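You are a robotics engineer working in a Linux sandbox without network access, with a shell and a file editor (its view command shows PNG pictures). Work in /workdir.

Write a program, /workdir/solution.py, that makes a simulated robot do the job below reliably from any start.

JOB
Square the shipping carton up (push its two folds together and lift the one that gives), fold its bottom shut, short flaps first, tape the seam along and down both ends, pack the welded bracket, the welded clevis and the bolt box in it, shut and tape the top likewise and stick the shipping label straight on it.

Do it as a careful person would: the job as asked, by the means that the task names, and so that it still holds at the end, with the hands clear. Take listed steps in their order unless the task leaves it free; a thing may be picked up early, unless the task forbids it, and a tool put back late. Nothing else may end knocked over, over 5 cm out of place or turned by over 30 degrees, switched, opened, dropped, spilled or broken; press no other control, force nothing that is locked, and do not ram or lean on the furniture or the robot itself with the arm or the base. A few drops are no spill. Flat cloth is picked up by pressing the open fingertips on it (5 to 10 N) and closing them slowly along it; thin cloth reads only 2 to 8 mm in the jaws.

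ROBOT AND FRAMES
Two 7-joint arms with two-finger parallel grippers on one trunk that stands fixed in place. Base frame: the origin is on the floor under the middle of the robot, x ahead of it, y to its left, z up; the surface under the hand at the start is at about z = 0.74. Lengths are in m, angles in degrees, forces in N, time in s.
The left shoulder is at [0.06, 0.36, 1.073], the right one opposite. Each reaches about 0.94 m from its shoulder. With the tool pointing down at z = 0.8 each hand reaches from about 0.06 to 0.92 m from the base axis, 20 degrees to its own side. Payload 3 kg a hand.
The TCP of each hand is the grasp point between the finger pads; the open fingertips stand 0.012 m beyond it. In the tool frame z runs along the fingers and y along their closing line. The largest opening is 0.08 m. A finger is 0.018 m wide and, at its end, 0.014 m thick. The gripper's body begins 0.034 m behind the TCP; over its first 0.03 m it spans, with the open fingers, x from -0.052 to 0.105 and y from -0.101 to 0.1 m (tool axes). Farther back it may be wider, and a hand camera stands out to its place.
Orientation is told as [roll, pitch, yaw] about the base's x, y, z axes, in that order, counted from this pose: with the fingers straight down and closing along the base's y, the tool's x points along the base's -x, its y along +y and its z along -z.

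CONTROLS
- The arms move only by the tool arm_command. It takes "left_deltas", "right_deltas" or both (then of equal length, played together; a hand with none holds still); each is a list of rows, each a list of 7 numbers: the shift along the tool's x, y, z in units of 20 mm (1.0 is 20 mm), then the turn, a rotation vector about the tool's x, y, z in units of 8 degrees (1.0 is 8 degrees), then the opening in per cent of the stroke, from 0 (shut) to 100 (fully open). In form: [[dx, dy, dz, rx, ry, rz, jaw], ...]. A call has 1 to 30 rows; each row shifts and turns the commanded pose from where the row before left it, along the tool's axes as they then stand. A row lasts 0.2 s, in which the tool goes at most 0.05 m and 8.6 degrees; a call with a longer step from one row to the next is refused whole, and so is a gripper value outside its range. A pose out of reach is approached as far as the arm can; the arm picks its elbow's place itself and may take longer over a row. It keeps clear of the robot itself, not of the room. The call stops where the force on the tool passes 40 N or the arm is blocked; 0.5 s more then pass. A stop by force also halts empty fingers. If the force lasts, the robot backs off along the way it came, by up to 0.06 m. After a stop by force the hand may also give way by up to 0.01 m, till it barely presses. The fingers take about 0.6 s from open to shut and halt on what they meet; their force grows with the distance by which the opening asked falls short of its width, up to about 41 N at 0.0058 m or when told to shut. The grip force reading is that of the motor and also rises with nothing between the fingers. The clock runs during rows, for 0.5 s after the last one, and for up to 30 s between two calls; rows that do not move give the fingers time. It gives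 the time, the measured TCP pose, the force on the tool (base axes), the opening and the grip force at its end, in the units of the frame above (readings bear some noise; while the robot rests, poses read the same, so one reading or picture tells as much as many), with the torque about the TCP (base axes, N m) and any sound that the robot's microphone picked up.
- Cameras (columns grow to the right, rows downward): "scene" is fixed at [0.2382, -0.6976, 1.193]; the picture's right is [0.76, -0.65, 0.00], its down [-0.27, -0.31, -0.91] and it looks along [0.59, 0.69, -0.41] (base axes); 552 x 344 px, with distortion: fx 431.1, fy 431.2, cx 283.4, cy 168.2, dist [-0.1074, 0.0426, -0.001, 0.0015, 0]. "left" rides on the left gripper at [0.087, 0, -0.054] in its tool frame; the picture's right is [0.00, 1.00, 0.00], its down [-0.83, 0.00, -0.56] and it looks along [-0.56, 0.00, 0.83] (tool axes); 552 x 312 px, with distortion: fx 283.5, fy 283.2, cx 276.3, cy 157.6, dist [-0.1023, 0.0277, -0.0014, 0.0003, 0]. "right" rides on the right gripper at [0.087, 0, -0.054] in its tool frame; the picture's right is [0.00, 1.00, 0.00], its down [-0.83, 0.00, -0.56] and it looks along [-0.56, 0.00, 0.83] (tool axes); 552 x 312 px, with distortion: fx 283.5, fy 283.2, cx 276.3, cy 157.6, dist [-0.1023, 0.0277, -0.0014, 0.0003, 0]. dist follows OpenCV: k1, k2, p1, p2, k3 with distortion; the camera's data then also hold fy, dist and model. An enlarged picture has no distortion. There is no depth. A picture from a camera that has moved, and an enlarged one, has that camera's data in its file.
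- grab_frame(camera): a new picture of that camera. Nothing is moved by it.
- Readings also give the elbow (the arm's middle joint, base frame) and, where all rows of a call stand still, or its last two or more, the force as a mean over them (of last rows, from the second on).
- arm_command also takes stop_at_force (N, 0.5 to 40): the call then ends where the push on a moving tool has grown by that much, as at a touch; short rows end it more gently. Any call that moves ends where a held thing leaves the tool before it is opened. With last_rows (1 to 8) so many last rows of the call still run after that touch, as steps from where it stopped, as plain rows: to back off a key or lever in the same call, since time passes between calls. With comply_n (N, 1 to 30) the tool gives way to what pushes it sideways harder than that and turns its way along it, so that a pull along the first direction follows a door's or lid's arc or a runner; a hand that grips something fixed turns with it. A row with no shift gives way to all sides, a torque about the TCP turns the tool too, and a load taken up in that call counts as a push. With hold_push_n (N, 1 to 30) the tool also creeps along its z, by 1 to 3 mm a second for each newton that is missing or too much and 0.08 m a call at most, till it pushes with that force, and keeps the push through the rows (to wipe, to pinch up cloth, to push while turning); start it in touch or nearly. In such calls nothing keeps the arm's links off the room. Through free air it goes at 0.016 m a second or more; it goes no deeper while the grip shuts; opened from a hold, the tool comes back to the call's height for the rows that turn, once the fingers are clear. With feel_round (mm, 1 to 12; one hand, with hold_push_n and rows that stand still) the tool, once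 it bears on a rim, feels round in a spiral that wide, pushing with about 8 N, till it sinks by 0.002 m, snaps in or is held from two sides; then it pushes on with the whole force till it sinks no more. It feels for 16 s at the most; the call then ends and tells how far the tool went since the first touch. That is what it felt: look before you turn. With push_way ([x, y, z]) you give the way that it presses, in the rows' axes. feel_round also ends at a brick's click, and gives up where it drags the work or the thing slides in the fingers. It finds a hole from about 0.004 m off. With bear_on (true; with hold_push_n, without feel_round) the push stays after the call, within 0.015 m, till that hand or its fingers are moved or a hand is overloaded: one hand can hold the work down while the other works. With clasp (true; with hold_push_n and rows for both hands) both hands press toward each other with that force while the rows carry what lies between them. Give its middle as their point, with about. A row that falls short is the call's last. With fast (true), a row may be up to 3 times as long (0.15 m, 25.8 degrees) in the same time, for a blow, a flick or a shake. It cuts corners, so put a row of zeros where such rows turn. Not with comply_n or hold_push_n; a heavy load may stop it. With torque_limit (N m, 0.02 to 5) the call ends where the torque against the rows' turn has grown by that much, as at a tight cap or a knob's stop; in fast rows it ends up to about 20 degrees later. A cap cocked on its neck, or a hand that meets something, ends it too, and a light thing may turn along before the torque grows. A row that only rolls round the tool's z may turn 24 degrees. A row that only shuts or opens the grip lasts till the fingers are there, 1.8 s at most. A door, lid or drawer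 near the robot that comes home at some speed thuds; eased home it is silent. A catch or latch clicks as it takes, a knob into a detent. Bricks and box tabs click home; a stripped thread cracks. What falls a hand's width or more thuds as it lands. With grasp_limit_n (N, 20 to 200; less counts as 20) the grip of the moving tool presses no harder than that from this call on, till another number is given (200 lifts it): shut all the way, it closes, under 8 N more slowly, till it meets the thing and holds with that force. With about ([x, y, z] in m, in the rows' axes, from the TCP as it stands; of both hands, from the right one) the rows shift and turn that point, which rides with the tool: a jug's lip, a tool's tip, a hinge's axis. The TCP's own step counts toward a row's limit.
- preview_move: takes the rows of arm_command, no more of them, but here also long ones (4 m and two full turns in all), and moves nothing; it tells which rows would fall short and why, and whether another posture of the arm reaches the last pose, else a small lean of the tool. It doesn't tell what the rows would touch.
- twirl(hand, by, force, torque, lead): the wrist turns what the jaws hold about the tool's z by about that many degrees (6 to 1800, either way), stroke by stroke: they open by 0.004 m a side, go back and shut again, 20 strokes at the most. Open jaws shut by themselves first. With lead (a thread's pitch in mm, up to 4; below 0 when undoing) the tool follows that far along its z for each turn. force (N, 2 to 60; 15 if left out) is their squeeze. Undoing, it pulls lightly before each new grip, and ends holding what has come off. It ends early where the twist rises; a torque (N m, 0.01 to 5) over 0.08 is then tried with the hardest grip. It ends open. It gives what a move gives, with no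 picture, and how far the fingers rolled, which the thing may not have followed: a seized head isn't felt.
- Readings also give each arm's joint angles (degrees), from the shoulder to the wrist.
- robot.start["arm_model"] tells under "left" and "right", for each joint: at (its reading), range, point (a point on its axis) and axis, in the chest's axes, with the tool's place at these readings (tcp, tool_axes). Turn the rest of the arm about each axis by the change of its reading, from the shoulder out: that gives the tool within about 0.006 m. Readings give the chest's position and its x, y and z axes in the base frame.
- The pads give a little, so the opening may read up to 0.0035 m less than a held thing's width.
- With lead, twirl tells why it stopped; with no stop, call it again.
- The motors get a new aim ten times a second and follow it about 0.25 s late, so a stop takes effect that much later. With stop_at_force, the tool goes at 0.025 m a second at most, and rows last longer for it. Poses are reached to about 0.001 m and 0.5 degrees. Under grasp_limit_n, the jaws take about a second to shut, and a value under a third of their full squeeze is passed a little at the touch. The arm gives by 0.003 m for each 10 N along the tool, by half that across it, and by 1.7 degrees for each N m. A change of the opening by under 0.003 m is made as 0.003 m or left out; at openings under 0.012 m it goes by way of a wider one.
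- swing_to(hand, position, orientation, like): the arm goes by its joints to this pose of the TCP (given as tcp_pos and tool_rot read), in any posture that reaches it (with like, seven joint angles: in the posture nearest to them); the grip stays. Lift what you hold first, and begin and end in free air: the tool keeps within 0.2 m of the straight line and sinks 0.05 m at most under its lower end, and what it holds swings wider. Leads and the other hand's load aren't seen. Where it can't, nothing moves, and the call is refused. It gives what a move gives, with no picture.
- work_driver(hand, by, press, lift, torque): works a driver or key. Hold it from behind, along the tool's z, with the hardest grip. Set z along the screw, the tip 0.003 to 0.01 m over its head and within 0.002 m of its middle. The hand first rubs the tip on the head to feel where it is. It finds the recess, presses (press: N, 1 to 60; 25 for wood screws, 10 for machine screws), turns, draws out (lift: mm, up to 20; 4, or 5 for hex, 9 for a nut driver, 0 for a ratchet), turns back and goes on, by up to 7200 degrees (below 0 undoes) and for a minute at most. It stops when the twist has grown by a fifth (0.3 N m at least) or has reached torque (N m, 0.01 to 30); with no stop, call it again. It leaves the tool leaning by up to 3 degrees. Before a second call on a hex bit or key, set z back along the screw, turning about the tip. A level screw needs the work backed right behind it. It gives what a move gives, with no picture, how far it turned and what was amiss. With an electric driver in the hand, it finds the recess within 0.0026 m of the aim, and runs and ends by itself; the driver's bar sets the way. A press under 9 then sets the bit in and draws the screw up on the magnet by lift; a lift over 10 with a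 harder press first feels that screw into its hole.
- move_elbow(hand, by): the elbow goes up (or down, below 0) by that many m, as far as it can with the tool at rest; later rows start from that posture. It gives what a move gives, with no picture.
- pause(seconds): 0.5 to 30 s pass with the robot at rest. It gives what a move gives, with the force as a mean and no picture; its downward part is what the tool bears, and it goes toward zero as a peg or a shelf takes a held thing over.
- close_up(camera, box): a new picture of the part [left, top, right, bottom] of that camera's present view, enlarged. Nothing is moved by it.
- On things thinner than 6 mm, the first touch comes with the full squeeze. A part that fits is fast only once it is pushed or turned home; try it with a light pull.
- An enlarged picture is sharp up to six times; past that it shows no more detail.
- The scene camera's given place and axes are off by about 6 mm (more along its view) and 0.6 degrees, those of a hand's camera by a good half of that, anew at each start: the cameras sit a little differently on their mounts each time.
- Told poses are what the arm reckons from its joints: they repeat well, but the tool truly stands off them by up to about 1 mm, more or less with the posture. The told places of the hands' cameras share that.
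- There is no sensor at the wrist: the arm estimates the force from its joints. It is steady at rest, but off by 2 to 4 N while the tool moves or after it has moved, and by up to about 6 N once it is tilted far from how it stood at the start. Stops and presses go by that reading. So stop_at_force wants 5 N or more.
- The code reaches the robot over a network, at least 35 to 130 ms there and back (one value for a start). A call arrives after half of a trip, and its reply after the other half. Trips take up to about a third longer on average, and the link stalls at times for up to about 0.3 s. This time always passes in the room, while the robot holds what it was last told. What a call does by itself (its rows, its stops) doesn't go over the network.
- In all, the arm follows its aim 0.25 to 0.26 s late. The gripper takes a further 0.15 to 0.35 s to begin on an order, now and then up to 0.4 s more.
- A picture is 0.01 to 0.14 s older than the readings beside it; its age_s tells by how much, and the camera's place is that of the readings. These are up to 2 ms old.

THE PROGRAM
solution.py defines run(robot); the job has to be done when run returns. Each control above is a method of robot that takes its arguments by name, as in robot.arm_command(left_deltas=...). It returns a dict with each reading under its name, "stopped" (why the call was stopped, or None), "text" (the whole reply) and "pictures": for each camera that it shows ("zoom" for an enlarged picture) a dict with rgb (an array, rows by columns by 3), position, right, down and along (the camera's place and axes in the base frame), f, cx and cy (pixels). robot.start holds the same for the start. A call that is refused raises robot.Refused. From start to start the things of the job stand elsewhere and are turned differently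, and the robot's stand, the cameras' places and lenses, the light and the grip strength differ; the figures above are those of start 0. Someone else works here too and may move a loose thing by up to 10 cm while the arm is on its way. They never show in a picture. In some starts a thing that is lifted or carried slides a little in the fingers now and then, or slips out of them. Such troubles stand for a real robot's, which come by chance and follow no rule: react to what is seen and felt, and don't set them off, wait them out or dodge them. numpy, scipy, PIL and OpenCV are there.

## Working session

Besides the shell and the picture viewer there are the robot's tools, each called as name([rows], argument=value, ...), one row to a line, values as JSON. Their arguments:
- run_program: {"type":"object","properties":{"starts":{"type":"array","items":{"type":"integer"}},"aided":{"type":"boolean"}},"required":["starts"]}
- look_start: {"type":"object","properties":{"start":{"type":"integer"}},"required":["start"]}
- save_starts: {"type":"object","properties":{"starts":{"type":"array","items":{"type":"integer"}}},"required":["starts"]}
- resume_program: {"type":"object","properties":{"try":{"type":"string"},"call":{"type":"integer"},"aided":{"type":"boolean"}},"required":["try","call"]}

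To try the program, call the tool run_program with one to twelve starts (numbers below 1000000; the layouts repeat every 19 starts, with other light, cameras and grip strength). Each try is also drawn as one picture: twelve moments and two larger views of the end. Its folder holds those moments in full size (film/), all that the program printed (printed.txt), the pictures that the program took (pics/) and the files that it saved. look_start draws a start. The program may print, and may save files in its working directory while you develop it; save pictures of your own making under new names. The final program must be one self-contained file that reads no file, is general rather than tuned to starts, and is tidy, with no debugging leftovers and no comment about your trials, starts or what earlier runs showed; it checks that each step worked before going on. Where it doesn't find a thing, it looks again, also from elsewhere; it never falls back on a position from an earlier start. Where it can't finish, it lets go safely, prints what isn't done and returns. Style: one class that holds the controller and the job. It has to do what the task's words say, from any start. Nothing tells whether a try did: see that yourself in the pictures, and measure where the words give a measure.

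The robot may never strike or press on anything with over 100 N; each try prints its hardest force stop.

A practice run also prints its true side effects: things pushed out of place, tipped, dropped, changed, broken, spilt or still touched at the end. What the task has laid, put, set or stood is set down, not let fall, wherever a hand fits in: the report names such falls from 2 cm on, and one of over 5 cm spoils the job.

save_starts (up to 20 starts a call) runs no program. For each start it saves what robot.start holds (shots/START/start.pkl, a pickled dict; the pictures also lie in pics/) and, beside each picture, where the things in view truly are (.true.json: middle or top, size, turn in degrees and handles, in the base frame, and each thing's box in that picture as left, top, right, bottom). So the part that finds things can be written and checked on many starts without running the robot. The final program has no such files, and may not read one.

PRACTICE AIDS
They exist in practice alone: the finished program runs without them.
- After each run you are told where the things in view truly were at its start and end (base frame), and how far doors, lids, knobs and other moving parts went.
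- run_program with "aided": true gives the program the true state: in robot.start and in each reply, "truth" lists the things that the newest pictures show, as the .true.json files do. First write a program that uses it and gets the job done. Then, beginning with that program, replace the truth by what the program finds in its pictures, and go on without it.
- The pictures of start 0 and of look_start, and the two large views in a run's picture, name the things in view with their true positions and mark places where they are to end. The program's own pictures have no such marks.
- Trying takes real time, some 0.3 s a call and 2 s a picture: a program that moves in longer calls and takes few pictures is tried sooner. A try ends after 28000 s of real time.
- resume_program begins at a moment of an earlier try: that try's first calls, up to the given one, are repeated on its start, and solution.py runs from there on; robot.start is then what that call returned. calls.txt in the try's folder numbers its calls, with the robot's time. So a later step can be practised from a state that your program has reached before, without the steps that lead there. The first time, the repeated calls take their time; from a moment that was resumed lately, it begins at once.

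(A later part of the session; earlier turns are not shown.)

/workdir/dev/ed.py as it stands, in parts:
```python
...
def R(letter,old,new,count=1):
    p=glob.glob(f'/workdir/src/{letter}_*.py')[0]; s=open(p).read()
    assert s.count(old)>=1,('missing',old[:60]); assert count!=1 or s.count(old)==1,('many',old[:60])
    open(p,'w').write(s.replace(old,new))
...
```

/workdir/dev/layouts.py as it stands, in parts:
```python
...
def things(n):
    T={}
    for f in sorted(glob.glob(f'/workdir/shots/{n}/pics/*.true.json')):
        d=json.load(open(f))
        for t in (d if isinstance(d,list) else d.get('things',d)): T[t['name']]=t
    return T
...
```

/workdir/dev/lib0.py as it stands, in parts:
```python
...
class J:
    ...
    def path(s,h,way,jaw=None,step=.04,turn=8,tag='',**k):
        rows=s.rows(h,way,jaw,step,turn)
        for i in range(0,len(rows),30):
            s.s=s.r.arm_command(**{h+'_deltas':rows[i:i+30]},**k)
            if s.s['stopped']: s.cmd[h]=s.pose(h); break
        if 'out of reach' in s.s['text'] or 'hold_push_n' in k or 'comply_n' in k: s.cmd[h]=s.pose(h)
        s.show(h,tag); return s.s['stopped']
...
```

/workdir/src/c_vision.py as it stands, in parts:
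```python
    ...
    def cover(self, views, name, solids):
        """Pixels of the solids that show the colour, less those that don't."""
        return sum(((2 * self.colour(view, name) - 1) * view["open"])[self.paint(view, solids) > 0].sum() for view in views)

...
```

```bash
cd /workdir; cat dev/hook.py dev/exp.py dev/sum.sh dev/lg.sh dev/code.sh dev/ed.py; ls runs/081_start100
```

```text
# ======== development hook (not part of the final program)
import pickle, sys, json, os, traceback, time
np.set_printoptions(precision=4, suppress=True, linewidth=200)
LOG = open('log.txt', 'w')
def log(*a): print(*a, file=LOG, flush=True)
def f1(v, n=1, k=1): return ','.join(f'{x*k:.{n}f}' for x in v)
class Proxy:
    def __init__(s, robot, n=0):
        s.r = robot; s.start = robot.start; s.Refused = robot.Refused; s.n = n; s.truth = {}; s.shots = []; s.job = None
    def __getattr__(s, name):
        def call(**k):
            st = [f.name for f in traceback.extract_stack()[:-1] if f.name not in ('_run_module_as_main', '_run_code', 'run', 'move', 'go', 'go_both', 'shift', '<module>', '<listcomp>', '<dictcomp>', '<lambda>', 'wrapped', 'attempt', 'exp')]
            try: r = getattr(s.r, name)(**k)
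            except s.Refused as e: log('REFUSED', name, e); raise
            s.n += 1
            if name == 'grab_frame':
                s.truth = {t['name']: t for t in r.get('truth', [])}
                s.shots.append((s.n, k['camera'], {a: b for a, b in s.job.state.items() if a not in ('pictures', 'text', 'arm_model', 'truth')}, r['pictures'][k['camera']], s.truth, st[-3:]))
                log(f"#{s.n} pic{len(s.shots)-1} {k['camera']}")
            else:
                notes = [l[:170] for l in r['text'].split('\n') if not l.startswith(('left_', 'right_', 'time_s', 'chest', 'left joints', 'right joints', 'stops so far')) and l.strip()]
                out = f"#{s.n} {r['time_s']:.0f} {'/'.join(st[-2:])}"
                for h in SIGN:
                    if h + '_deltas' in k or k.get('hand') == h:
                        out += f" {h[0].upper()} {f1(r[h+'_tcp_pos'],0,1e3)} F{f1(r[h+'_force'],0)} w{r[h+'_width']*1e3:.1f}{'g%.0f' % r[h+'_gripper_force'] if r[h+'_gripper_force'] > 5 else ''} q{f1(r[h+'_joint angles'],0)}"
                log(out, *(['!!', *notes] if notes else []))
            return r
        return call
    def save(s):
        sh = [(n, c, st, {**p, 'rgb': cv2.imencode('.png', p['rgb'])[1]}, t, w) for n, c, st, p, t, w in s.shots]
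        pickle.dump({'shots': sh, 'grey': s.job.grey, 'mount': s.job.mount}, open('shots.pkl', 'wb'))
NAMES = {'bracket': 'welded bracket', 'clevis': 'welded clevis', 'bolt box': 'bolt box', 'feeder': 'label feeder', 'gun': 'red tape gun', 'label': 'shipping label'}
def run(robot):
    cfg = json.load(open('/workdir/out/cfg.json'))
    saved = pickle.load(open(cfg['state'], 'rb')) if cfg.get('state') else None
    px = Proxy(robot, saved['n'] if saved else 0); job = Packer(px); px.job = job
    if saved: job.__dict__.update(saved['vars'])
    try: exp(job, px, cfg)
    except Exception: log(traceback.format_exc()); print(traceback.format_exc().strip().split("\n")[-1][:100])
    finally: px.save()
def exp(j, px, cfg):
    def watch(name):
        f = getattr(j, name)
        def wrapped(*a, **k):
            r = f(*a, **k)
            show = lambda v: None if v is None else np.round(v, 4)
            if name in ('find_lying', 'find_standing'):
                log('  >>', name, a, show(j.places['carton']), show(r) if name == 'find_standing' else '', 'match %.2f' % j.last_match)
                t = px.truth.get('shipping carton')
                if t: log('     truth', t['centre'], t['yaw'], t.get('tilt'), {k[16:].replace(' flap', ''): v['now'] for k, v in px.truth.items() if 'now' in v and 'carton' in k})
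            elif name == 'search': j.last_match = r[1]
            elif name in ('taped', 'packed'): log('  >>', name, a, r)
            elif name == 'spot':
                t = px.truth.get(NAMES[a[1]]); log('  >> spot', a[1], show(r), 'match %.2f' % j.last_match, 'truth', t and (t['centre'], t['yaw'], t.get('tilt')))
            return r
        setattr(j, name, wrapped)
    for name in ('find_lying', 'find_standing', 'search', 'spot', 'taped', 'packed'): watch(name)
    lg = j.let_go
    def let_go(): log('  !! LET GO', traceback.format_exc()[-400:]); lg()
    j.let_go = let_go
    def T(tag, *names, cam='scene', pic=False, at=None, size=.3):
        r = px.r.grab_frame(camera=cam); px.n += 1; tr = {t['name']: t for t in r.get('truth', [])}; t = tr.get('shipping carton')
        log('  T', tag, t and (t['centre'], t['yaw'], t.get('tilt')), {k[16:].replace(' flap', ''): v['now'] for k, v in tr.items() if 'now' in v and any(n in k for n in names)}, [(k, v['centre'], v.get('yaw'), v.get('tilt')) for k, v in tr.items() if 'now' not in v and 'centre' in v and any(n in k for n in names)], 'L', j.state['left_force'], 'R', j.state['right_force'])
        p = r['pictures'][cam]
        if at is not None:
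            v = np.column_stack([p['right'], p['down'], p['along']]).T @ (at - p['position']); x = v[:2] / v[2]; x = x * (1 - .1 * x @ x); u, w = p['f'] * x[0] + p['cx'], p['f'] * x[1] + p['cy']; hw = p['f'] * size / v[2] / 2; H = p['rgb'].shape[0]; hh = hw * H / 552
            p = px.r.close_up(camera=cam, box=[int(max(0, u - hw)), int(max(0, w - hh)), int(min(552, u + hw)), int(min(H, w + hh))])['pictures']['zoom']; px.n += 1
        if pic or at is not None: cv2.imwrite(f'v_{tag}.png', p['rgb'][..., ::-1])
    j.T = T
    if cfg.get('code'):
        j.aim = {s: j.pose(s) if np.linalg.norm(j.pose(s)[0] - j.aim[s][0]) > .012 else j.aim[s] for s in SIGN}
        exec(open(cfg['code']).read(), {**globals(), 'j': j, 'self': j, 'px': px, 'T': T}); return
    steps = j.steps()
    for i in range(cfg.get('first', 0), cfg.get('last', 99) + 1):
        if i >= len(steps): break
        pickle.dump({'n': px.n, 'vars': {k: v for k, v in j.__dict__.items() if k not in ('robot', 'state') and not callable(v)}}, open(f'state{i}.pkl', 'wb'))
        log(f'==== step {i} {steps[i][0]} after call {px.n}', {k: np.round(v, 3).tolist() for k, v in j.places.items()}, j.front_edge, j.left_edge)
        steps[i][1]()
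    pickle.dump({'n': px.n, 'vars': {k: v for k, v in j.__dict__.items() if k not in ('robot', 'state') and not callable(v)}}, open(f'state{i+1}.pkl', 'wb'))
    log('==== end after call', px.n)
    j.rest('left', 'right')
#!/bin/bash
# sum.sh runprefix : steps, troubles and checks of each try
for d in /workdir/runs/$1*; do echo "#### $(basename $d) grip $(grep -o 'g[0-9][0-9]' $d/log.txt | sort | tail -1) | $(grep '^====' $d/log.txt | sed 's/==== step \([0-9]\).*after call \([0-9]*\).*/\1:\2/; s/==== end after call/end/' | tr '\n' ' ')"
grep "!! [^hL]\|!! heard.*\(stop\|thud\|leant\)\|Error\|REFUSED\|>> \(taped\|packed\).*False\|^  ##" $d/log.txt | grep -v "set_down.*changed by\|flip.*changed by" | sed 's/ q[-0-9,]*//g; s/; the commanded.*//' | cut -c1-${W:-210} | head -${N:-14}; done
#!/bin/bash
# lg.sh rundir [from-pattern] : log without pictures and joint angles
d=$(ls -d /workdir/runs/$1* | head -1); sed -n "/${2:-.}/,\$p" $d/log.txt | grep -v "^#[0-9]* pic\|^  File\|^    [a-z~]\|^  *[~^]" | sed 's/ q[-0-9,]*//g' | cut -c1-${W:-190}
#!/bin/bash
# code.sh stateN rundir <<code
cd /workdir; cat > out/code.py; d=$(ls -d runs/$2* | head -1); echo "{\"code\":\"/workdir/out/code.py\",\"state\":\"/workdir/$d/state$1.pkl\"}" > out/cfg.json; python3 -c "import pickle;print('$d call',pickle.load(open('$d/state$1.pkl','rb'))['n'])"; dev/build.sh
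"""from ed import R ; R(file_letter, old, new)"""
import glob
def R(letter,old,new,count=1):
    p=glob.glob(f'/workdir/src/{letter}_*.py')[0]; s=open(p).read()
    assert s.count(old)>=1,('missing',old[:60]); assert count!=1 or s.count(old)==1,('many',old[:60])
    open(p,'w').write(s.replace(old,new))
def F(letter,name,new):
    """replaces the whole method/function"""
    import re
    p=glob.glob(f'/workdir/src/{letter}_*.py')[0]; s=open(p).read()
    m=re.search(r'^( *)def '+name+r'\(',s,re.M); ind=m.group(1)
    e=re.search(r'\n\n+(?='+ind+r'\S|\S|\Z)',s[m.start():]); end=m.start()+e.start() if e else len(s)
    open(p,'w').write(s[:m.start()]+new.strip('\n')+s[end:])
calls.txt
film
film.png
log.txt
pics
printed.txt
shots.pkl
solution.py
state0.pkl
state1.pkl
state2.pkl
state3.pkl
```

View /workdir/out/a.png

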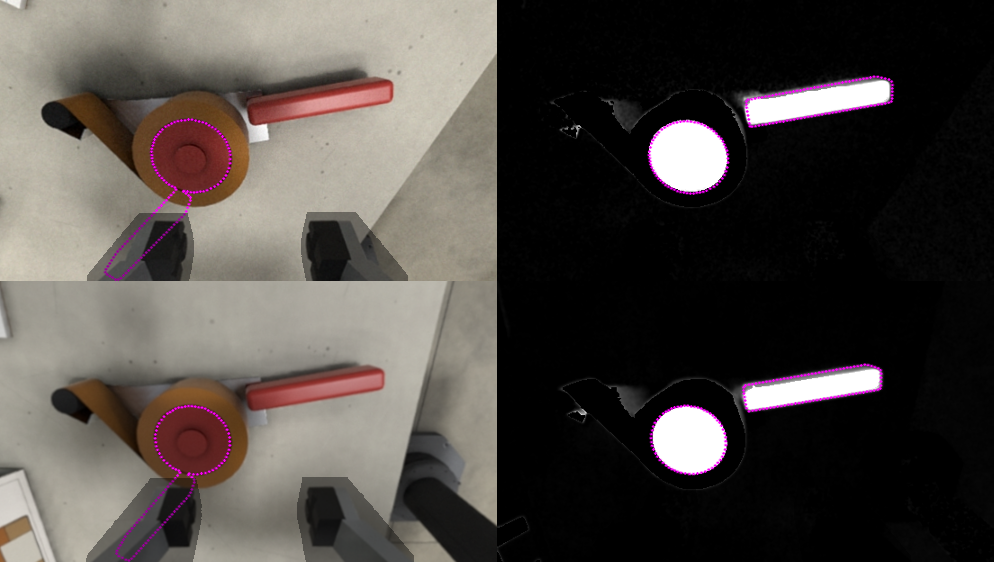

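```bash
cd /workdir/dev; python3 - <<'E'
from ed import *
R('c','''        return max(fits, key=lambda found: found[1], default=(None, 0.0))''','''        return max(fits, key=lambda found: found[1] * max(self.cover(views, name, model(found[0])), 1), default=(None, 0.0))''')
E
cd ..; N=30 dev/sum.sh 081; python3 - <<'E'
import sys; sys.path.insert(0,'/workdir/dev')
from layouts import things
for n in range(19):
    t=things(n)
    g=lambda k:(round(t[k]['centre'][0],3),round(t[k]['centre'][1],3),round(t[k].get('yaw',0))) if k in t else None
    print(n,'carton',g('shipping carton'),'gun',g('red tape gun'),'feeder',g('label feeder'),'br',g('welded bracket'),'cl',g('welded clevis'),'bb',g('bolt box'))
print(list(t))
E
```

```text
#### 081_start100 grip g26 | 0:0 1:6 2:84 3:121 
    raise RuntimeError(f"the {name} can't be made out")
RuntimeError: the gun can't be made out
  >> taped () False
    raise RuntimeError(f"the {name} can't be made out")
RuntimeError: the gun can't be made out
  >> taped () False
    raise RuntimeError(f"the {name} can't be made out")
RuntimeError: the gun can't be made out
  >> taped () False
    raise RuntimeError(f"the {name} can't be made out")
RuntimeError: the gun can't be made out
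  >> taped () False
    raise RuntimeError(f"the {name} can't be made out")
RuntimeError: the gun can't be made out
  >> taped () False
    raise RuntimeError(reason)
RuntimeError: the gun can't be made out
#### 081_start101 grip g41 | 0:0 1:6 2:70 3:108 4:166 5:185 
#203 410 look/travel R 537,-57,1056 F-1,-2,-0 w63.8 !! right hand out of reach, approached as far as the arm can: row 12 (row 12: the arm would meet the other arm; short by 0.018 m and 0.0 degrees)
    raise RuntimeError(self.state["stopped"] or "a pose is out of reach")
RuntimeError: a pose is out of reach
#208 416 let_go/let_go L 573,87,907 F1,-0,-0 w51.8 !! left hand out of reach, approached as far as the arm can: row 1 (row 1: the arm would meet the other arm; short by 0.01 m and 0.0 degrees)
#209 417 let_go/let_go R 537,-57,1056 F-1,-2,1 w79.9 !! right hand out of reach, approached as far as the arm can: row 1 (row 1: the arm would meet the other arm; short by 0.01 m and 0.0 degrees)
#210 418 rest/travel L 573,87,907 F1,0,-1 w51.8 !! left hand out of reach, approached as far as the arm can: row 1 (row 1: the arm would meet the other arm; short by 0.036 m and 0.0 degrees)
    raise RuntimeError(self.state["stopped"] or "a pose is out of reach")
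RuntimeError: a pose is out of reach
#### 081_start102 grip g34 | 0:0 1:6 
#11 24 relay/pick L 678,47,770 F-1,-1,1 w71.1 !! stopped in row 2 (left hand): the force on the tool changed by as much as was asked
#76 138 square_up/stand_up L 636,-71,884 F-1,4,3 w55.5 R 632,-330,870 F3,0,1 w56.1 !! stopped in row 5 (left hand): the force on the tool passed its limit at 47 N (the readings are from after the stop)
    raise RuntimeError(self.state["stopped"] or "a pose is out of reach")
RuntimeError: stopped in row 5 (left hand): the force on the tool passed its limit at 47 N (the readings are from after the stop)
#### 081_start104 grip g43 | 0:0 1:6 2:69 3:106 4:163 5:182 
#206 412 look/travel R 652,-112,1051 F1,1,2 w15.6 !! right hand out of reach, approached as far as the arm can: row 10 (row 10: the arm would meet the other arm; short by 0.039 m and 7.0 degrees) stopped in row
    raise RuntimeError(self.state["stopped"] or "a pose is out of reach")
RuntimeError: stopped in row 11 (left hand): the force on the tool passed its limit at 42 N (the readings are from after the stop) (hand on the other arm)
  >> packed ('clevis',) False
#220 434 look/travel R 652,-128,1055 F-2,-2,1 w35.5 !! right hand out of reach, approached as far as the arm can: row 10 (row 10: the arm would meet the other arm; short by 0.039 m and 7.0 degrees) stopped in r
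    raise RuntimeError(self.state["stopped"] or "a pose is out of reach")
RuntimeError: stopped in row 10 (right hand): the force on the tool passed its limit at 40 N (the readings are from after the stop) (hand on the other arm)
  >> packed ('clevis',) False
#234 455 look/travel R 652,-116,1052 F3,-32,-2 w55.6 !! right hand out of reach, approached as far as the arm can: row 9 (row 9: the arm would meet the other arm; short by 0.005 m and 1.0 degrees)
    raise RuntimeError(self.state["stopped"] or "a pose is out of reach")
RuntimeError: a pose is out of reach
  >> packed ('clevis',) False
#248 476 look/travel R 654,-138,1055 F0,0,1 w75.7 !! right hand out of reach, approached as far as the arm can: row 9 (row 9: the arm would meet the other arm; short by 0.019 m and 4.0 degrees) stopped in row 1
    raise RuntimeError(self.state["stopped"] or "a pose is out of reach")
RuntimeError: stopped in row 10 (left hand): the force on the tool passed its limit at 40 N (the readings are from after the stop) (hand on the other arm)
  >> packed ('clevis',) False
#262 497 look/travel R 651,-118,1053 F4,-27,0 w79.6 !! right hand out of reach, approached as far as the arm can: row 9 (row 9: the arm would meet the other arm; short by 0.01 m and 2.0 degrees)
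    raise RuntimeError(self.state["stopped"] or "a pose is out of reach")
RuntimeError: a pose is out of reach
  >> packed ('clevis',) False
#276 518 look/travel R 654,-138,1055 F1,-1,1 w79.6 !! right hand out of reach, approached as far as the arm can: row 9 (row 9: the arm would meet the other arm; short by 0.023 m and 4.0 degrees) stopped in row 
    raise RuntimeError(self.state["stopped"] or "a pose is out of reach")
RuntimeError: stopped in row 10 (right hand): the force on the tool passed its limit at 40 N (the readings are from after the stop) (hand on the other arm)
  >> packed ('clevis',) False
#290 538 look/travel R 652,-120,1054 F1,-21,1 w79.6 !! right hand out of reach, approached as far as the arm can: row 9 (row 9: the arm would meet the other arm; short by 0.015 m and 3.0 degrees)
    raise RuntimeError(self.state["stopped"] or "a pose is out of reach")
RuntimeError: a pose is out of reach
  >> packed ('clevis',) False
    raise RuntimeError(reason)
RuntimeError: a pose is out of reach
#### 081_start105 grip g34 | 0:0 1:6 2:75 3:112 
    raise RuntimeError(f"the {name} can't be made out")
RuntimeError: the gun can't be made out
  >> taped () False
    raise RuntimeError(f"the {name} can't be made out")
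RuntimeError: the gun can't be made out
  >> taped () False
    raise RuntimeError(f"the {name} can't be made out")
RuntimeError: the gun can't be made out
  >> taped () False
    raise RuntimeError(f"the {name} can't be made out")
RuntimeError: the gun can't be made out
  >> taped () False
    raise RuntimeError(f"the {name} can't be made out")
RuntimeError: the gun can't be made out
  >> taped () False
    raise RuntimeError(reason)
RuntimeError: the gun can't be made out
#### 081_start109 grip g30 | 0:0 1:6 2:70 3:109 
    raise RuntimeError(f"the {name} can't be made out")
RuntimeError: the gun can't be made out
  >> taped () False
    raise RuntimeError(f"the {name} can't be made out")
RuntimeError: the gun can't be made out
  >> taped () False
    raise RuntimeError(f"the {name} can't be made out")
RuntimeError: the gun can't be made out
  >> taped () False
    raise RuntimeError(f"the {name} can't be made out")
RuntimeError: the gun can't be made out
  >> taped () False
    raise RuntimeError(f"the {name} can't be made out")
RuntimeError: the gun can't be made out
  >> taped () False
    raise RuntimeError(reason)
RuntimeError: the gun can't be made out
0 carton (0.73, -0.075, -90) gun None feeder (0.846, 0.14, -90) br (0.712, 0.127, -101) cl (0.706, 0.284, 32) bb (0.587, 0.106, 147)
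1 carton (0.743, -0.088, -95) gun None feeder None br (0.848, 0.288, -32) cl (0.751, 0.363, -174) bb (0.693, 0.172, 154)
2 carton (0.779, -0.292, -101) gun None feeder (0.846, -0.06, -90) br (0.726, -0.062, -101) cl (0.606, 0.076, -38) bb (0.615, -0.074, 27)
3 carton (0.73, -0.175, -90) gun None feeder None br (0.704, -0.008, 169) cl (0.646, 0.166, 1) bb (0.571, 0.069, -69)
4 carton (0.697, -0.172, -73) gun None feeder (0.766, 0.05, -118) br (0.654, 0.191, -88) cl (0.767, 0.252, -128) bb (0.582, 0.013, -92)
5 carton (0.713, -0.323, -73) gun None feeder None br (0.687, -0.113, -3) cl (0.78, 0.083, 149) bb (0.718, -0.015, 123)
6 carton (0.675, -0.211, -101) gun None feeder (0.854, -0.028, -109) br (0.672, 0.165, -119) cl (0.675, -0.002, 35) bb (0.816, 0.178, 114)
7 carton (0.695, -0.197, -79) gun None feeder None br (0.691, 0.17, 160) cl (0.806, 0.173, -112) bb (0.676, 0.048, 170)
8 carton (0.722, -0.087, -84) gun None feeder (0.825, 0.131, -124) br (0.773, 0.327, 53) cl (0.59, 0.06, 172) bb (0.649, 0.181, -57)
9 carton (0.73, -0.225, -90) gun None feeder (0.846, -0.01, -90) br (0.693, -0.057, -128) cl (0.646, 0.134, -104) bb (0.768, 0.122, 112)
10 carton (0.767, -0.165, -101) gun None feeder (0.846, 0.04, -90) br (0.672, 0.054, 148) cl (0.577, 0.12, -111) bb (0.811, 0.175, 39)
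11 carton (0.738, -0.197, -110) gun None feeder (0.877, 0.046, -93) br (0.693, 0.002, -113) cl (0.763, 0.276, 50) bb (0.689, 0.154, -27)
12 carton (0.78, -0.225, -90) gun (0.794, -0.606, 10) feeder (0.896, -0.01, -90) br (0.704, -0.079, -180) cl (0.716, 0.167, 44) bb (0.774, 0.029, -138)
13 carton (0.713, -0.2, -62) gun None feeder (0.8, 0.067, -60) br (0.622, 0.031, -163) cl (0.607, 0.265, 123) bb (0.594, 0.161, 81)
14 carton (0.73, -0.175, -90) gun None feeder (0.846, 0.04, -90) br (0.719, 0.241, 88) cl (0.661, 0.15, 22) bb (0.608, 0.006, 144)
15 carton (0.694, -0.212, -58) gun None feeder (0.818, 0.029, -75) br (0.615, 0.07, 7) cl (0.659, -0.015, -131) bb (0.833, 0.2, 26)
16 carton (0.73, -0.225, -90) gun None feeder None br (0.73, 0.077, 176) cl (0.765, 0.165, 121) bb (0.585, 0.034, 146)
17 carton (0.669, -0.227, -54) gun (0.738, -0.644, 26) feeder None br (0.828, 0.159, 144) cl (0.702, 0.04, 2) bb (0.612, -0.038, 111)
18 carton (0.73, -0.275, -90) gun (0.744, -0.656, 10) feeder (0.846, -0.06, -90) br (0.638, -0.13, -179) cl (0.626, 0.086, -176) bb (0.709, -0.048, -74)
['shipping carton', 'welded bracket', 'shipping carton inside', 'welded clevis', 'bolt box', 'shipping label', 'shipping carton back bottom flap', 'shipping carton front bottom flap', 'shipping carton back wall', 'shipping carton left bottom flap', 'label feeder', 'shipping carton left wall', 'shipping carton back top flap', 'shipping carton front top flap', 'red tape gun', 'shipping carton left top flap']
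```

```bash
cd /workdir; cat dev/layouts.py; grep '^====' runs/081_start102/log.txt; W=220 dev/lg.sh 081_start102 | tail -22; ls shots | head -40
```

```text
import json,glob,numpy as np,cv2
from PIL import Image
def things(n):
    T={}
    for f in sorted(glob.glob(f'/workdir/shots/{n}/pics/*.true.json')):
        d=json.load(open(f))
        for t in (d if isinstance(d,list) else d.get('things',d)): T[t['name']]=t
    return T
if __name__=='__main__':
    ims=[]
    for n in range(19):
        T=things(n); S=330; im=np.full((int(.55*S),int(1.35*S),3),255,np.uint8)
        P=lambda x,y:(int((.5-y)*S),int((1.0-x)*S))
        for x in(.52,.6,.7,.8,.9): cv2.line(im,P(x,.5),P(x,-.85),(225,225,225))
        for y in np.arange(-.8,.5,.1): cv2.line(im,P(.45,y),P(1,y),(150,150,150) if abs(y)<.01 else (225,225,225))
        row=f'{n:2d} '
        for k,col in(('shipping carton',(170,120,50)),('welded bracket',(0,0,255)),('welded clevis',(200,180,0)),('bolt box',(0,160,0)),('label feeder',(0,0,0)),('shipping label',(255,0,255)),('tape gun',(255,0,0))):
            t=next((v for m,v in T.items() if m==k or (k=='tape gun' and 'gun' in m and 'size' in v)),None)
            if t is None: row+='   ?  |'; continue
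            c=np.array(t['centre'][:2]); a=np.radians(t['yaw']); u=np.array([np.cos(a),np.sin(a)]); v=np.array([-u[1],u[0]]); L,W=t['size'][:2]
            if k=='shipping carton': c=c+u*.075; L,W=.37,.251
            cv2.polylines(im,[np.array([P(*(c+i*u*L/2+j*v*W/2)) for i,j in((1,1),(1,-1),(-1,-1),(-1,1))])],True,col)
            if k!='shipping label': row+='%.2f %5.2f %4.0f |'%(*t['centre'][:2],t['yaw'])
        print(row); cv2.putText(im,str(n),(3,15),0,.5,(0,0,0)); cv2.rectangle(im,(0,0),(im.shape[1]-1,im.shape[0]-1),(0,0,0)); ims.append(im)
    ims+= [ims[0]*0]*2
    Image.fromarray(np.vstack([np.hstack(ims[i:i+3]) for i in range(0,21,3)])).save('/workdir/out/a.png')
==== step 0 look round after call 0 {} 0.5 0.62
==== step 1 square the carton up after call 6 {'carton': [0.71, -0.272, -79.055, 2.01], 'gun': [0.756, -0.524, 14.751], 'feeder': [0.765, 0.01, 0.341], 'bracket': [0.691, 0.169, 160.965], 'clevis': [0.807, 0.172, 68.693], 'bolt box': [0.676, 0.047, 169.258]} 0.526 0.3979999999999998
#58 106 repeat/open_tube L 594,-28,755 F-0,4,2 w43.5 R 592,-302,904 F-4,-3,14 w44.1
#59 108 repeat/open_tube L 592,-12,935 F-1,-1,-1 w43.5
#60 110 repeat/open_tube L 592,-12,934 F-1,-1,-0 w43.5 R 592,-284,903 F-0,1,17 w44.1
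#61 111 repeat/open_tube L 592,-12,934 F-1,-1,-0 w43.5 R 592,-264,898 F-1,1,9 w44.1
#62 113 repeat/open_tube L 592,-12,934 F-1,-1,-0 w43.5 R 592,-242,888 F1,5,12 w44.1
#63 114 repeat/open_tube L 592,-12,934 F-1,-1,-0 w43.5 R 590,-221,871 F-0,-1,3 w44.1
#64 115 repeat/open_tube L 592,-12,934 F-1,-1,0 w43.5 R 592,-212,863 F-3,-10,15 w44.1
#65 117 repeat/open_tube L 593,-12,934 F-2,-1,-0 w43.5 R 590,-267,895 F1,2,2 w44.1
#66 118 repeat/open_tube L 592,-12,934 F-2,-1,-0 w43.5 R 590,-304,904 F-1,2,6 w44.1
#67 120 repeat/open_tube R 591,-310,931 F0,1,-0 w44.1
#68 123 look/travel L 600,-0,1016 F-1,0,0 w43.5 R 636,-454,1008 F-0,-0,-0 w44.1
  >> find_lying () [  0.5986  -0.2164 -91.3779  80.6922]  match 0.92
     truth [0.599, -0.204, 0.742] -91.0 0 {'left wall': 80.7, 'right wall': 80.7, 'right top': -0.0, 'left bottom': 0.0, 'left top': 1.1, 'back wall': 99.3, 'back top': -1.3, 'right bottom': -0.0, 'back bottom': 0.0}
#71 127 stand_up/travel L 603,-58,886 F-3,-0,2 w55.5 R 594,-376,887 F3,1,2 w56.1
#72 128 square_up/stand_up L 603,-73,826 F-3,-1,1 w55.5 R 595,-361,826 F3,1,1 w56.1
#73 130 square_up/stand_up L 604,-89,827 F-3,11,2 w55.5 R 595,-346,827 F3,-9,2 w56.1
#74 132 square_up/stand_up L 633,-71,917 F-4,10,1 w55.5 R 630,-329,916 F3,-9,0 w56.1
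#75 136 square_up/stand_up L 636,-70,916 F-2,11,0 w55.5 R 632,-328,915 F3,-9,1 w55.8
#76 138 square_up/stand_up L 636,-71,884 F-1,4,3 w55.5 R 632,-330,870 F3,0,1 w56.1 !! stopped in row 5 (left hand): the force on the tool passed its limit at 47 N (the readings are from after the stop); the commanded pos
Traceback (most recent call last):
RuntimeError: stopped in row 5 (left hand): the force on the tool passed its limit at 47 N (the readings are from after the stop); the commanded pose is now the measured one

0
1
10
11
12
13
14
15
16
17
18
19
2
20
21
22
23
24
25
26
27
28
29
3
30
31
32
33
34
35
36
37
4
5
6
7
8
9
```

View /workdir/runs/081_start102/film.png

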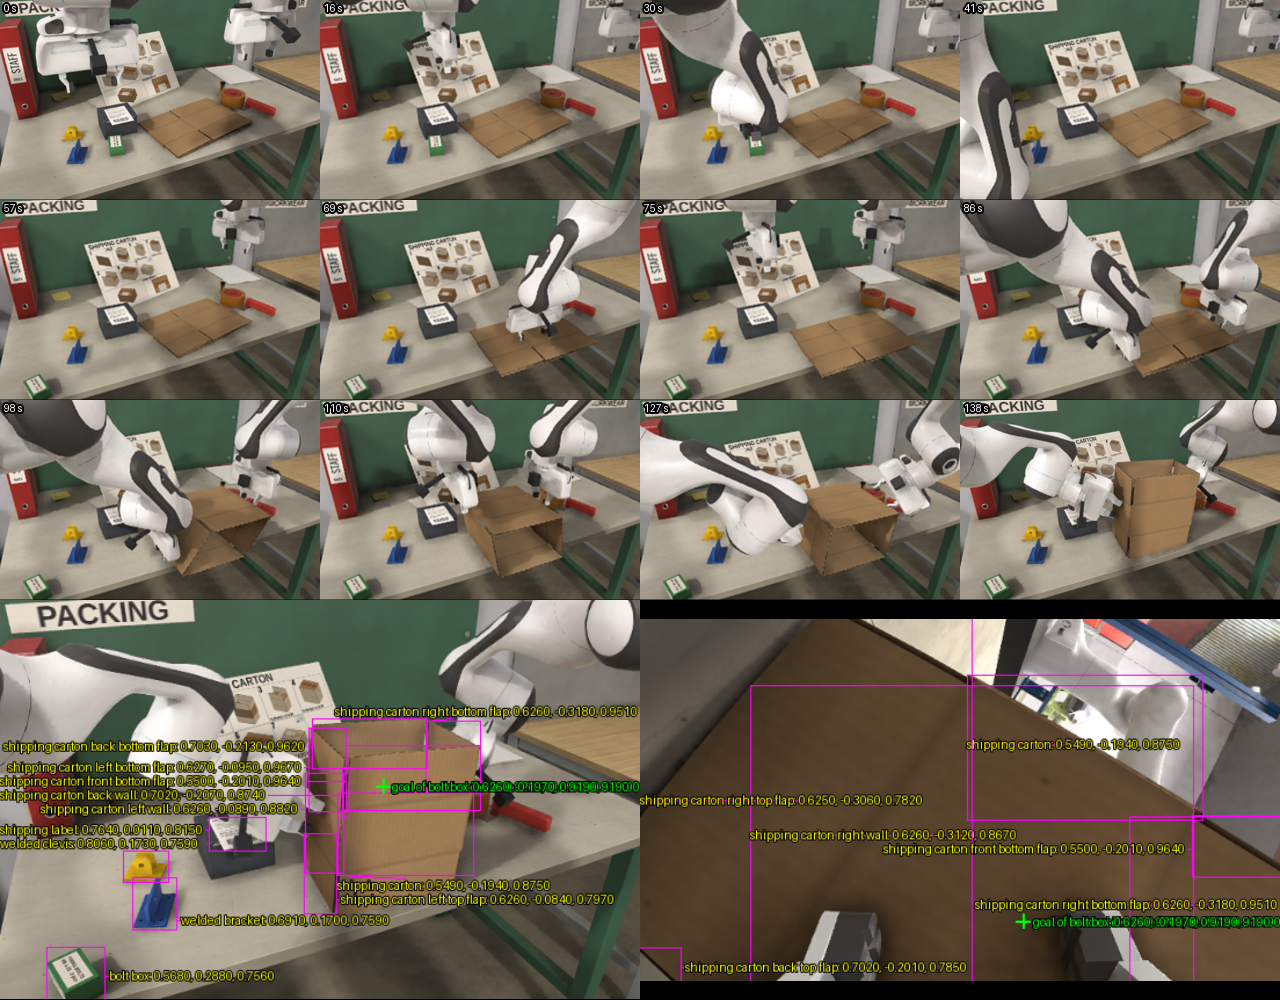

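```bash
cd /workdir; cat dev/coll.py dev/kin.py; python3 - <<'E'
import sys; sys.path.insert(0,'/workdir/dev')
from layouts import things
for n in range(19):
    t={**things(n+19),**things(n)}
    g=lambda k:(round(t[k]['centre'][0],3),round(t[k]['centre'][1],3),round(t[k].get('yaw',0))) if k in t else None
    print(n,'gun',g('red tape gun'),'label',g('shipping label'),[k for k in t if 'carton' not in k and k not in('red tape gun','shipping label','label feeder','bolt box','welded clevis','welded bracket')])
E
```

```text
import sys; sys.path.insert(0,'/workdir/dev')
from kin import *
from lib0 import rpy,rot,frame,unit
np.set_printoptions(precision=3,suppress=True,linewidth=160)
HAND=[([0,y,z],.022) for y in np.linspace(-.08,.08,7) for z in(-.055,-.085)]+[([.087,0,-.054],.02),([.05,0,-.08],.012),([-.04,0,-.06],.016),([0,0,-.125],.047),([0,0,-.16],.05)]
def spheres(a,q):
    p,R,P,X=a.fk(q); S=[(p+R@np.array(c),r) for c,r in HAND]
    j7=p-R[:,2]*.207
    S+=[(j7,.052),(j7-R[:,2]*.03,.045),((j7+P[5])/2,.052),(P[5],.058)]
    el=P[3]; fa=P[4]-X[4]*np.sign(X[4]@(P[4]-el))*.384
    S+=[(fa+(P[4]-fa)*t,.062) for t in(0,.15,.3,.45)]+[(fa+(P[4]-fa)*t+X[5]*s*.04,.045) for t in(.6,.75,.9,1) for s in(1,-1)]+[(el,.085)]
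    return np.array([c for c,r in S]),np.array([r for c,r in S])
def gap(A,B): return (np.linalg.norm(A[0][:,None]-B[0][None],axis=2)-A[1][:,None]-B[1][None]).min()
def ik(a,p,R,q=None,j3=45):
    q=(a.q0 if q is None else q).copy(); p0,Ra=a.fk(q)[:2]; rv=Rot.from_matrix(Ra.T@R).as_rotvec(); n=int(max(1,np.linalg.norm(p-p0)/.08,np.linalg.norm(rv)/.3)); mid=a.lim.mean(1); half=np.ptp(a.lim,axis=1)/2
    for i in list(range(1,n+1))+[n]*2:
        pt,Rt=p0+(p-p0)*i/n,Ra@Rot.from_rotvec(rv*i/n).as_matrix()
        for k in range(14):
            pp,RR,P,A=a.fk(q); e=np.r_[pt-pp,.3*Rot.from_matrix(Rt@RR.T).as_rotvec()]
            J=np.r_[np.cross(A,pp-P).T,.3*A.T]; Ji=J.T@np.linalg.inv(J@J.T+2e-4*np.eye(6))
            g=-.3*((q-mid)/half)**7; g[2]+=.3*(np.radians(j3)-q[2]); g*=k<9
            d=Ji@e+g-Ji@(J@g); d*=min(1,.3/max(abs(d).max(),1e-9)); q=np.clip(q+d,a.lim[:,0]+.02,a.lim[:,1]-.02)
    return q,np.linalg.norm(e)
A=arms(0); L,Rr=A['left'],A['right']
def dq(q): return ' '.join('%4d'%v for v in np.degrees(q))
def az(a): return np.array([np.cos(np.radians(a)),np.sin(np.radians(a)),0])
UP=np.array([0,0,1.])
def hand(cam_az,lean):
    x=az(cam_az); z=-UP; R=np.column_stack([x,np.cross(z,x),z]); return rot(np.cross(UP,x),lean)@R
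import numpy as np, pickle
from scipy.spatial.transform import Rotation as Rot
def skew(a): return np.array([[0,-a[2],a[1]],[a[2],0,-a[0]],[-a[1],a[0],0]])
class Arm:
    def __init__(s,start,h):
        m=start['arm_model'][h]; C=np.array(start['chest axes']).T; o=np.array(start['chest position'])
        s.q0=np.radians(m['at']); s.lim=np.radians(m['range']); s.pt=np.array(m['point'])@C.T+o; s.ax=np.array(m['axis'])@C.T
        s.ax/=np.linalg.norm(s.ax,axis=1,keepdims=True)
        s.tcp=C@m['tcp']+o; s.R=C@np.array(m['tool_axes']).T; s.K=[skew(a) for a in s.ax]; s.K2=[k@k for k in s.K]
    def fk(s,q):
        R=np.eye(3); t=np.zeros(3); P=np.empty((7,3)); A=np.empty((7,3))
        for i in range(7):
            P[i]=R@s.pt[i]+t; A[i]=R@s.ax[i]; d=q[i]-s.q0[i]
            R=R@(np.eye(3)+np.sin(d)*s.K[i]+(1-np.cos(d))*s.K2[i]); t=P[i]-R@s.pt[i]
        return R@s.tcp+t,R@s.R,P,A
    def ik(s,p,R,q,n=60,pull=0.15):
        q=np.array(q,float); mid=s.lim.mean(1); half=np.ptp(s.lim,axis=1)/2
        for k in range(n):
            pp,RR,P,A=s.fk(q); e=np.r_[p-pp,.3*Rot.from_matrix(R@RR.T).as_rotvec()]
            J=np.r_[np.cross(A,pp-P).T,.3*A.T]; Ji=J.T@np.linalg.inv(J@J.T+2e-4*np.eye(6))
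            g=-pull*((q-mid)/half)**3*(k<n-8)
            d=Ji@e+g-Ji@(J@g); d*=min(1,.3/max(abs(d).max(),1e-9))
            q=np.clip(q+d,s.lim[:,0]+.02,s.lim[:,1]-.02)
            if np.linalg.norm(e)<2e-4 and abs(d).max()<2e-3: break
        return q,np.linalg.norm(e)
    def margin(s,q): return np.degrees(np.minimum(q-s.lim[:,0],s.lim[:,1]-q).min())
    def follow(s,way,q=None,verbose=True):
        q=s.q0 if q is None else q; p0,Ra=s.fk(q)[:2]; out=[]
        for p,R in way:
            rv=Rot.from_matrix(Ra.T@R).as_rotvec(); n=int(max(1,np.linalg.norm(p-p0)/.05,np.linalg.norm(rv)/.2)); w=0
            for i in range(1,n+1):
                q,e=s.ik(p0+(p-p0)*i/n,Ra@Rot.from_rotvec(rv*i/n).as_matrix(),q,25); w=max(w,e)
            p0,Ra=p,R; out.append((q,w))
            if verbose: P=s.fk(q)[2]; print(np.round(p,3),'q',np.degrees(q).round().astype(int),'err %.3f'%w,'mar %.0f'%s.margin(q),'elb',P[3].round(2),'wr',P[5].round(2))
        return out
def arms(n=0):
    st=pickle.load(open(f'/workdir/shots/{n}/start.pkl','rb')); return {h:Arm(st,h) for h in('left','right')}
0 gun None label (0.82, 0.14, -90) []
1 gun None label (0.893, 0.136, -80) []
2 gun (0.744, -0.656, 10) label (0.82, -0.06, -90) []
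3 gun None label (0.82, 0.04, -90) []
4 gun None label (0.743, 0.062, -118) []
5 gun None label (0.852, -0.087, -106) []
6 gun None label (0.83, -0.02, -109) []
7 gun None label (0.764, 0.011, -89) []
8 gun None label (0.803, 0.145, -124) []
9 gun None label (0.82, -0.01, -90) []
10 gun None label (0.82, 0.04, -90) []
11 gun None label (0.851, 0.047, -93) []
12 gun (0.794, -0.606, 10) label (0.87, -0.01, -90) []
13 gun None label (0.778, 0.054, -60) []
14 gun None label (0.82, 0.04, -90) []
15 gun None label (0.793, 0.022, -75) []
16 gun None label (0.82, -0.01, -90) []
17 gun (0.738, -0.644, 26) label (0.87, -0.042, -87) []
18 gun (0.744, -0.656, 10) label (0.82, -0.06, -90) []
```

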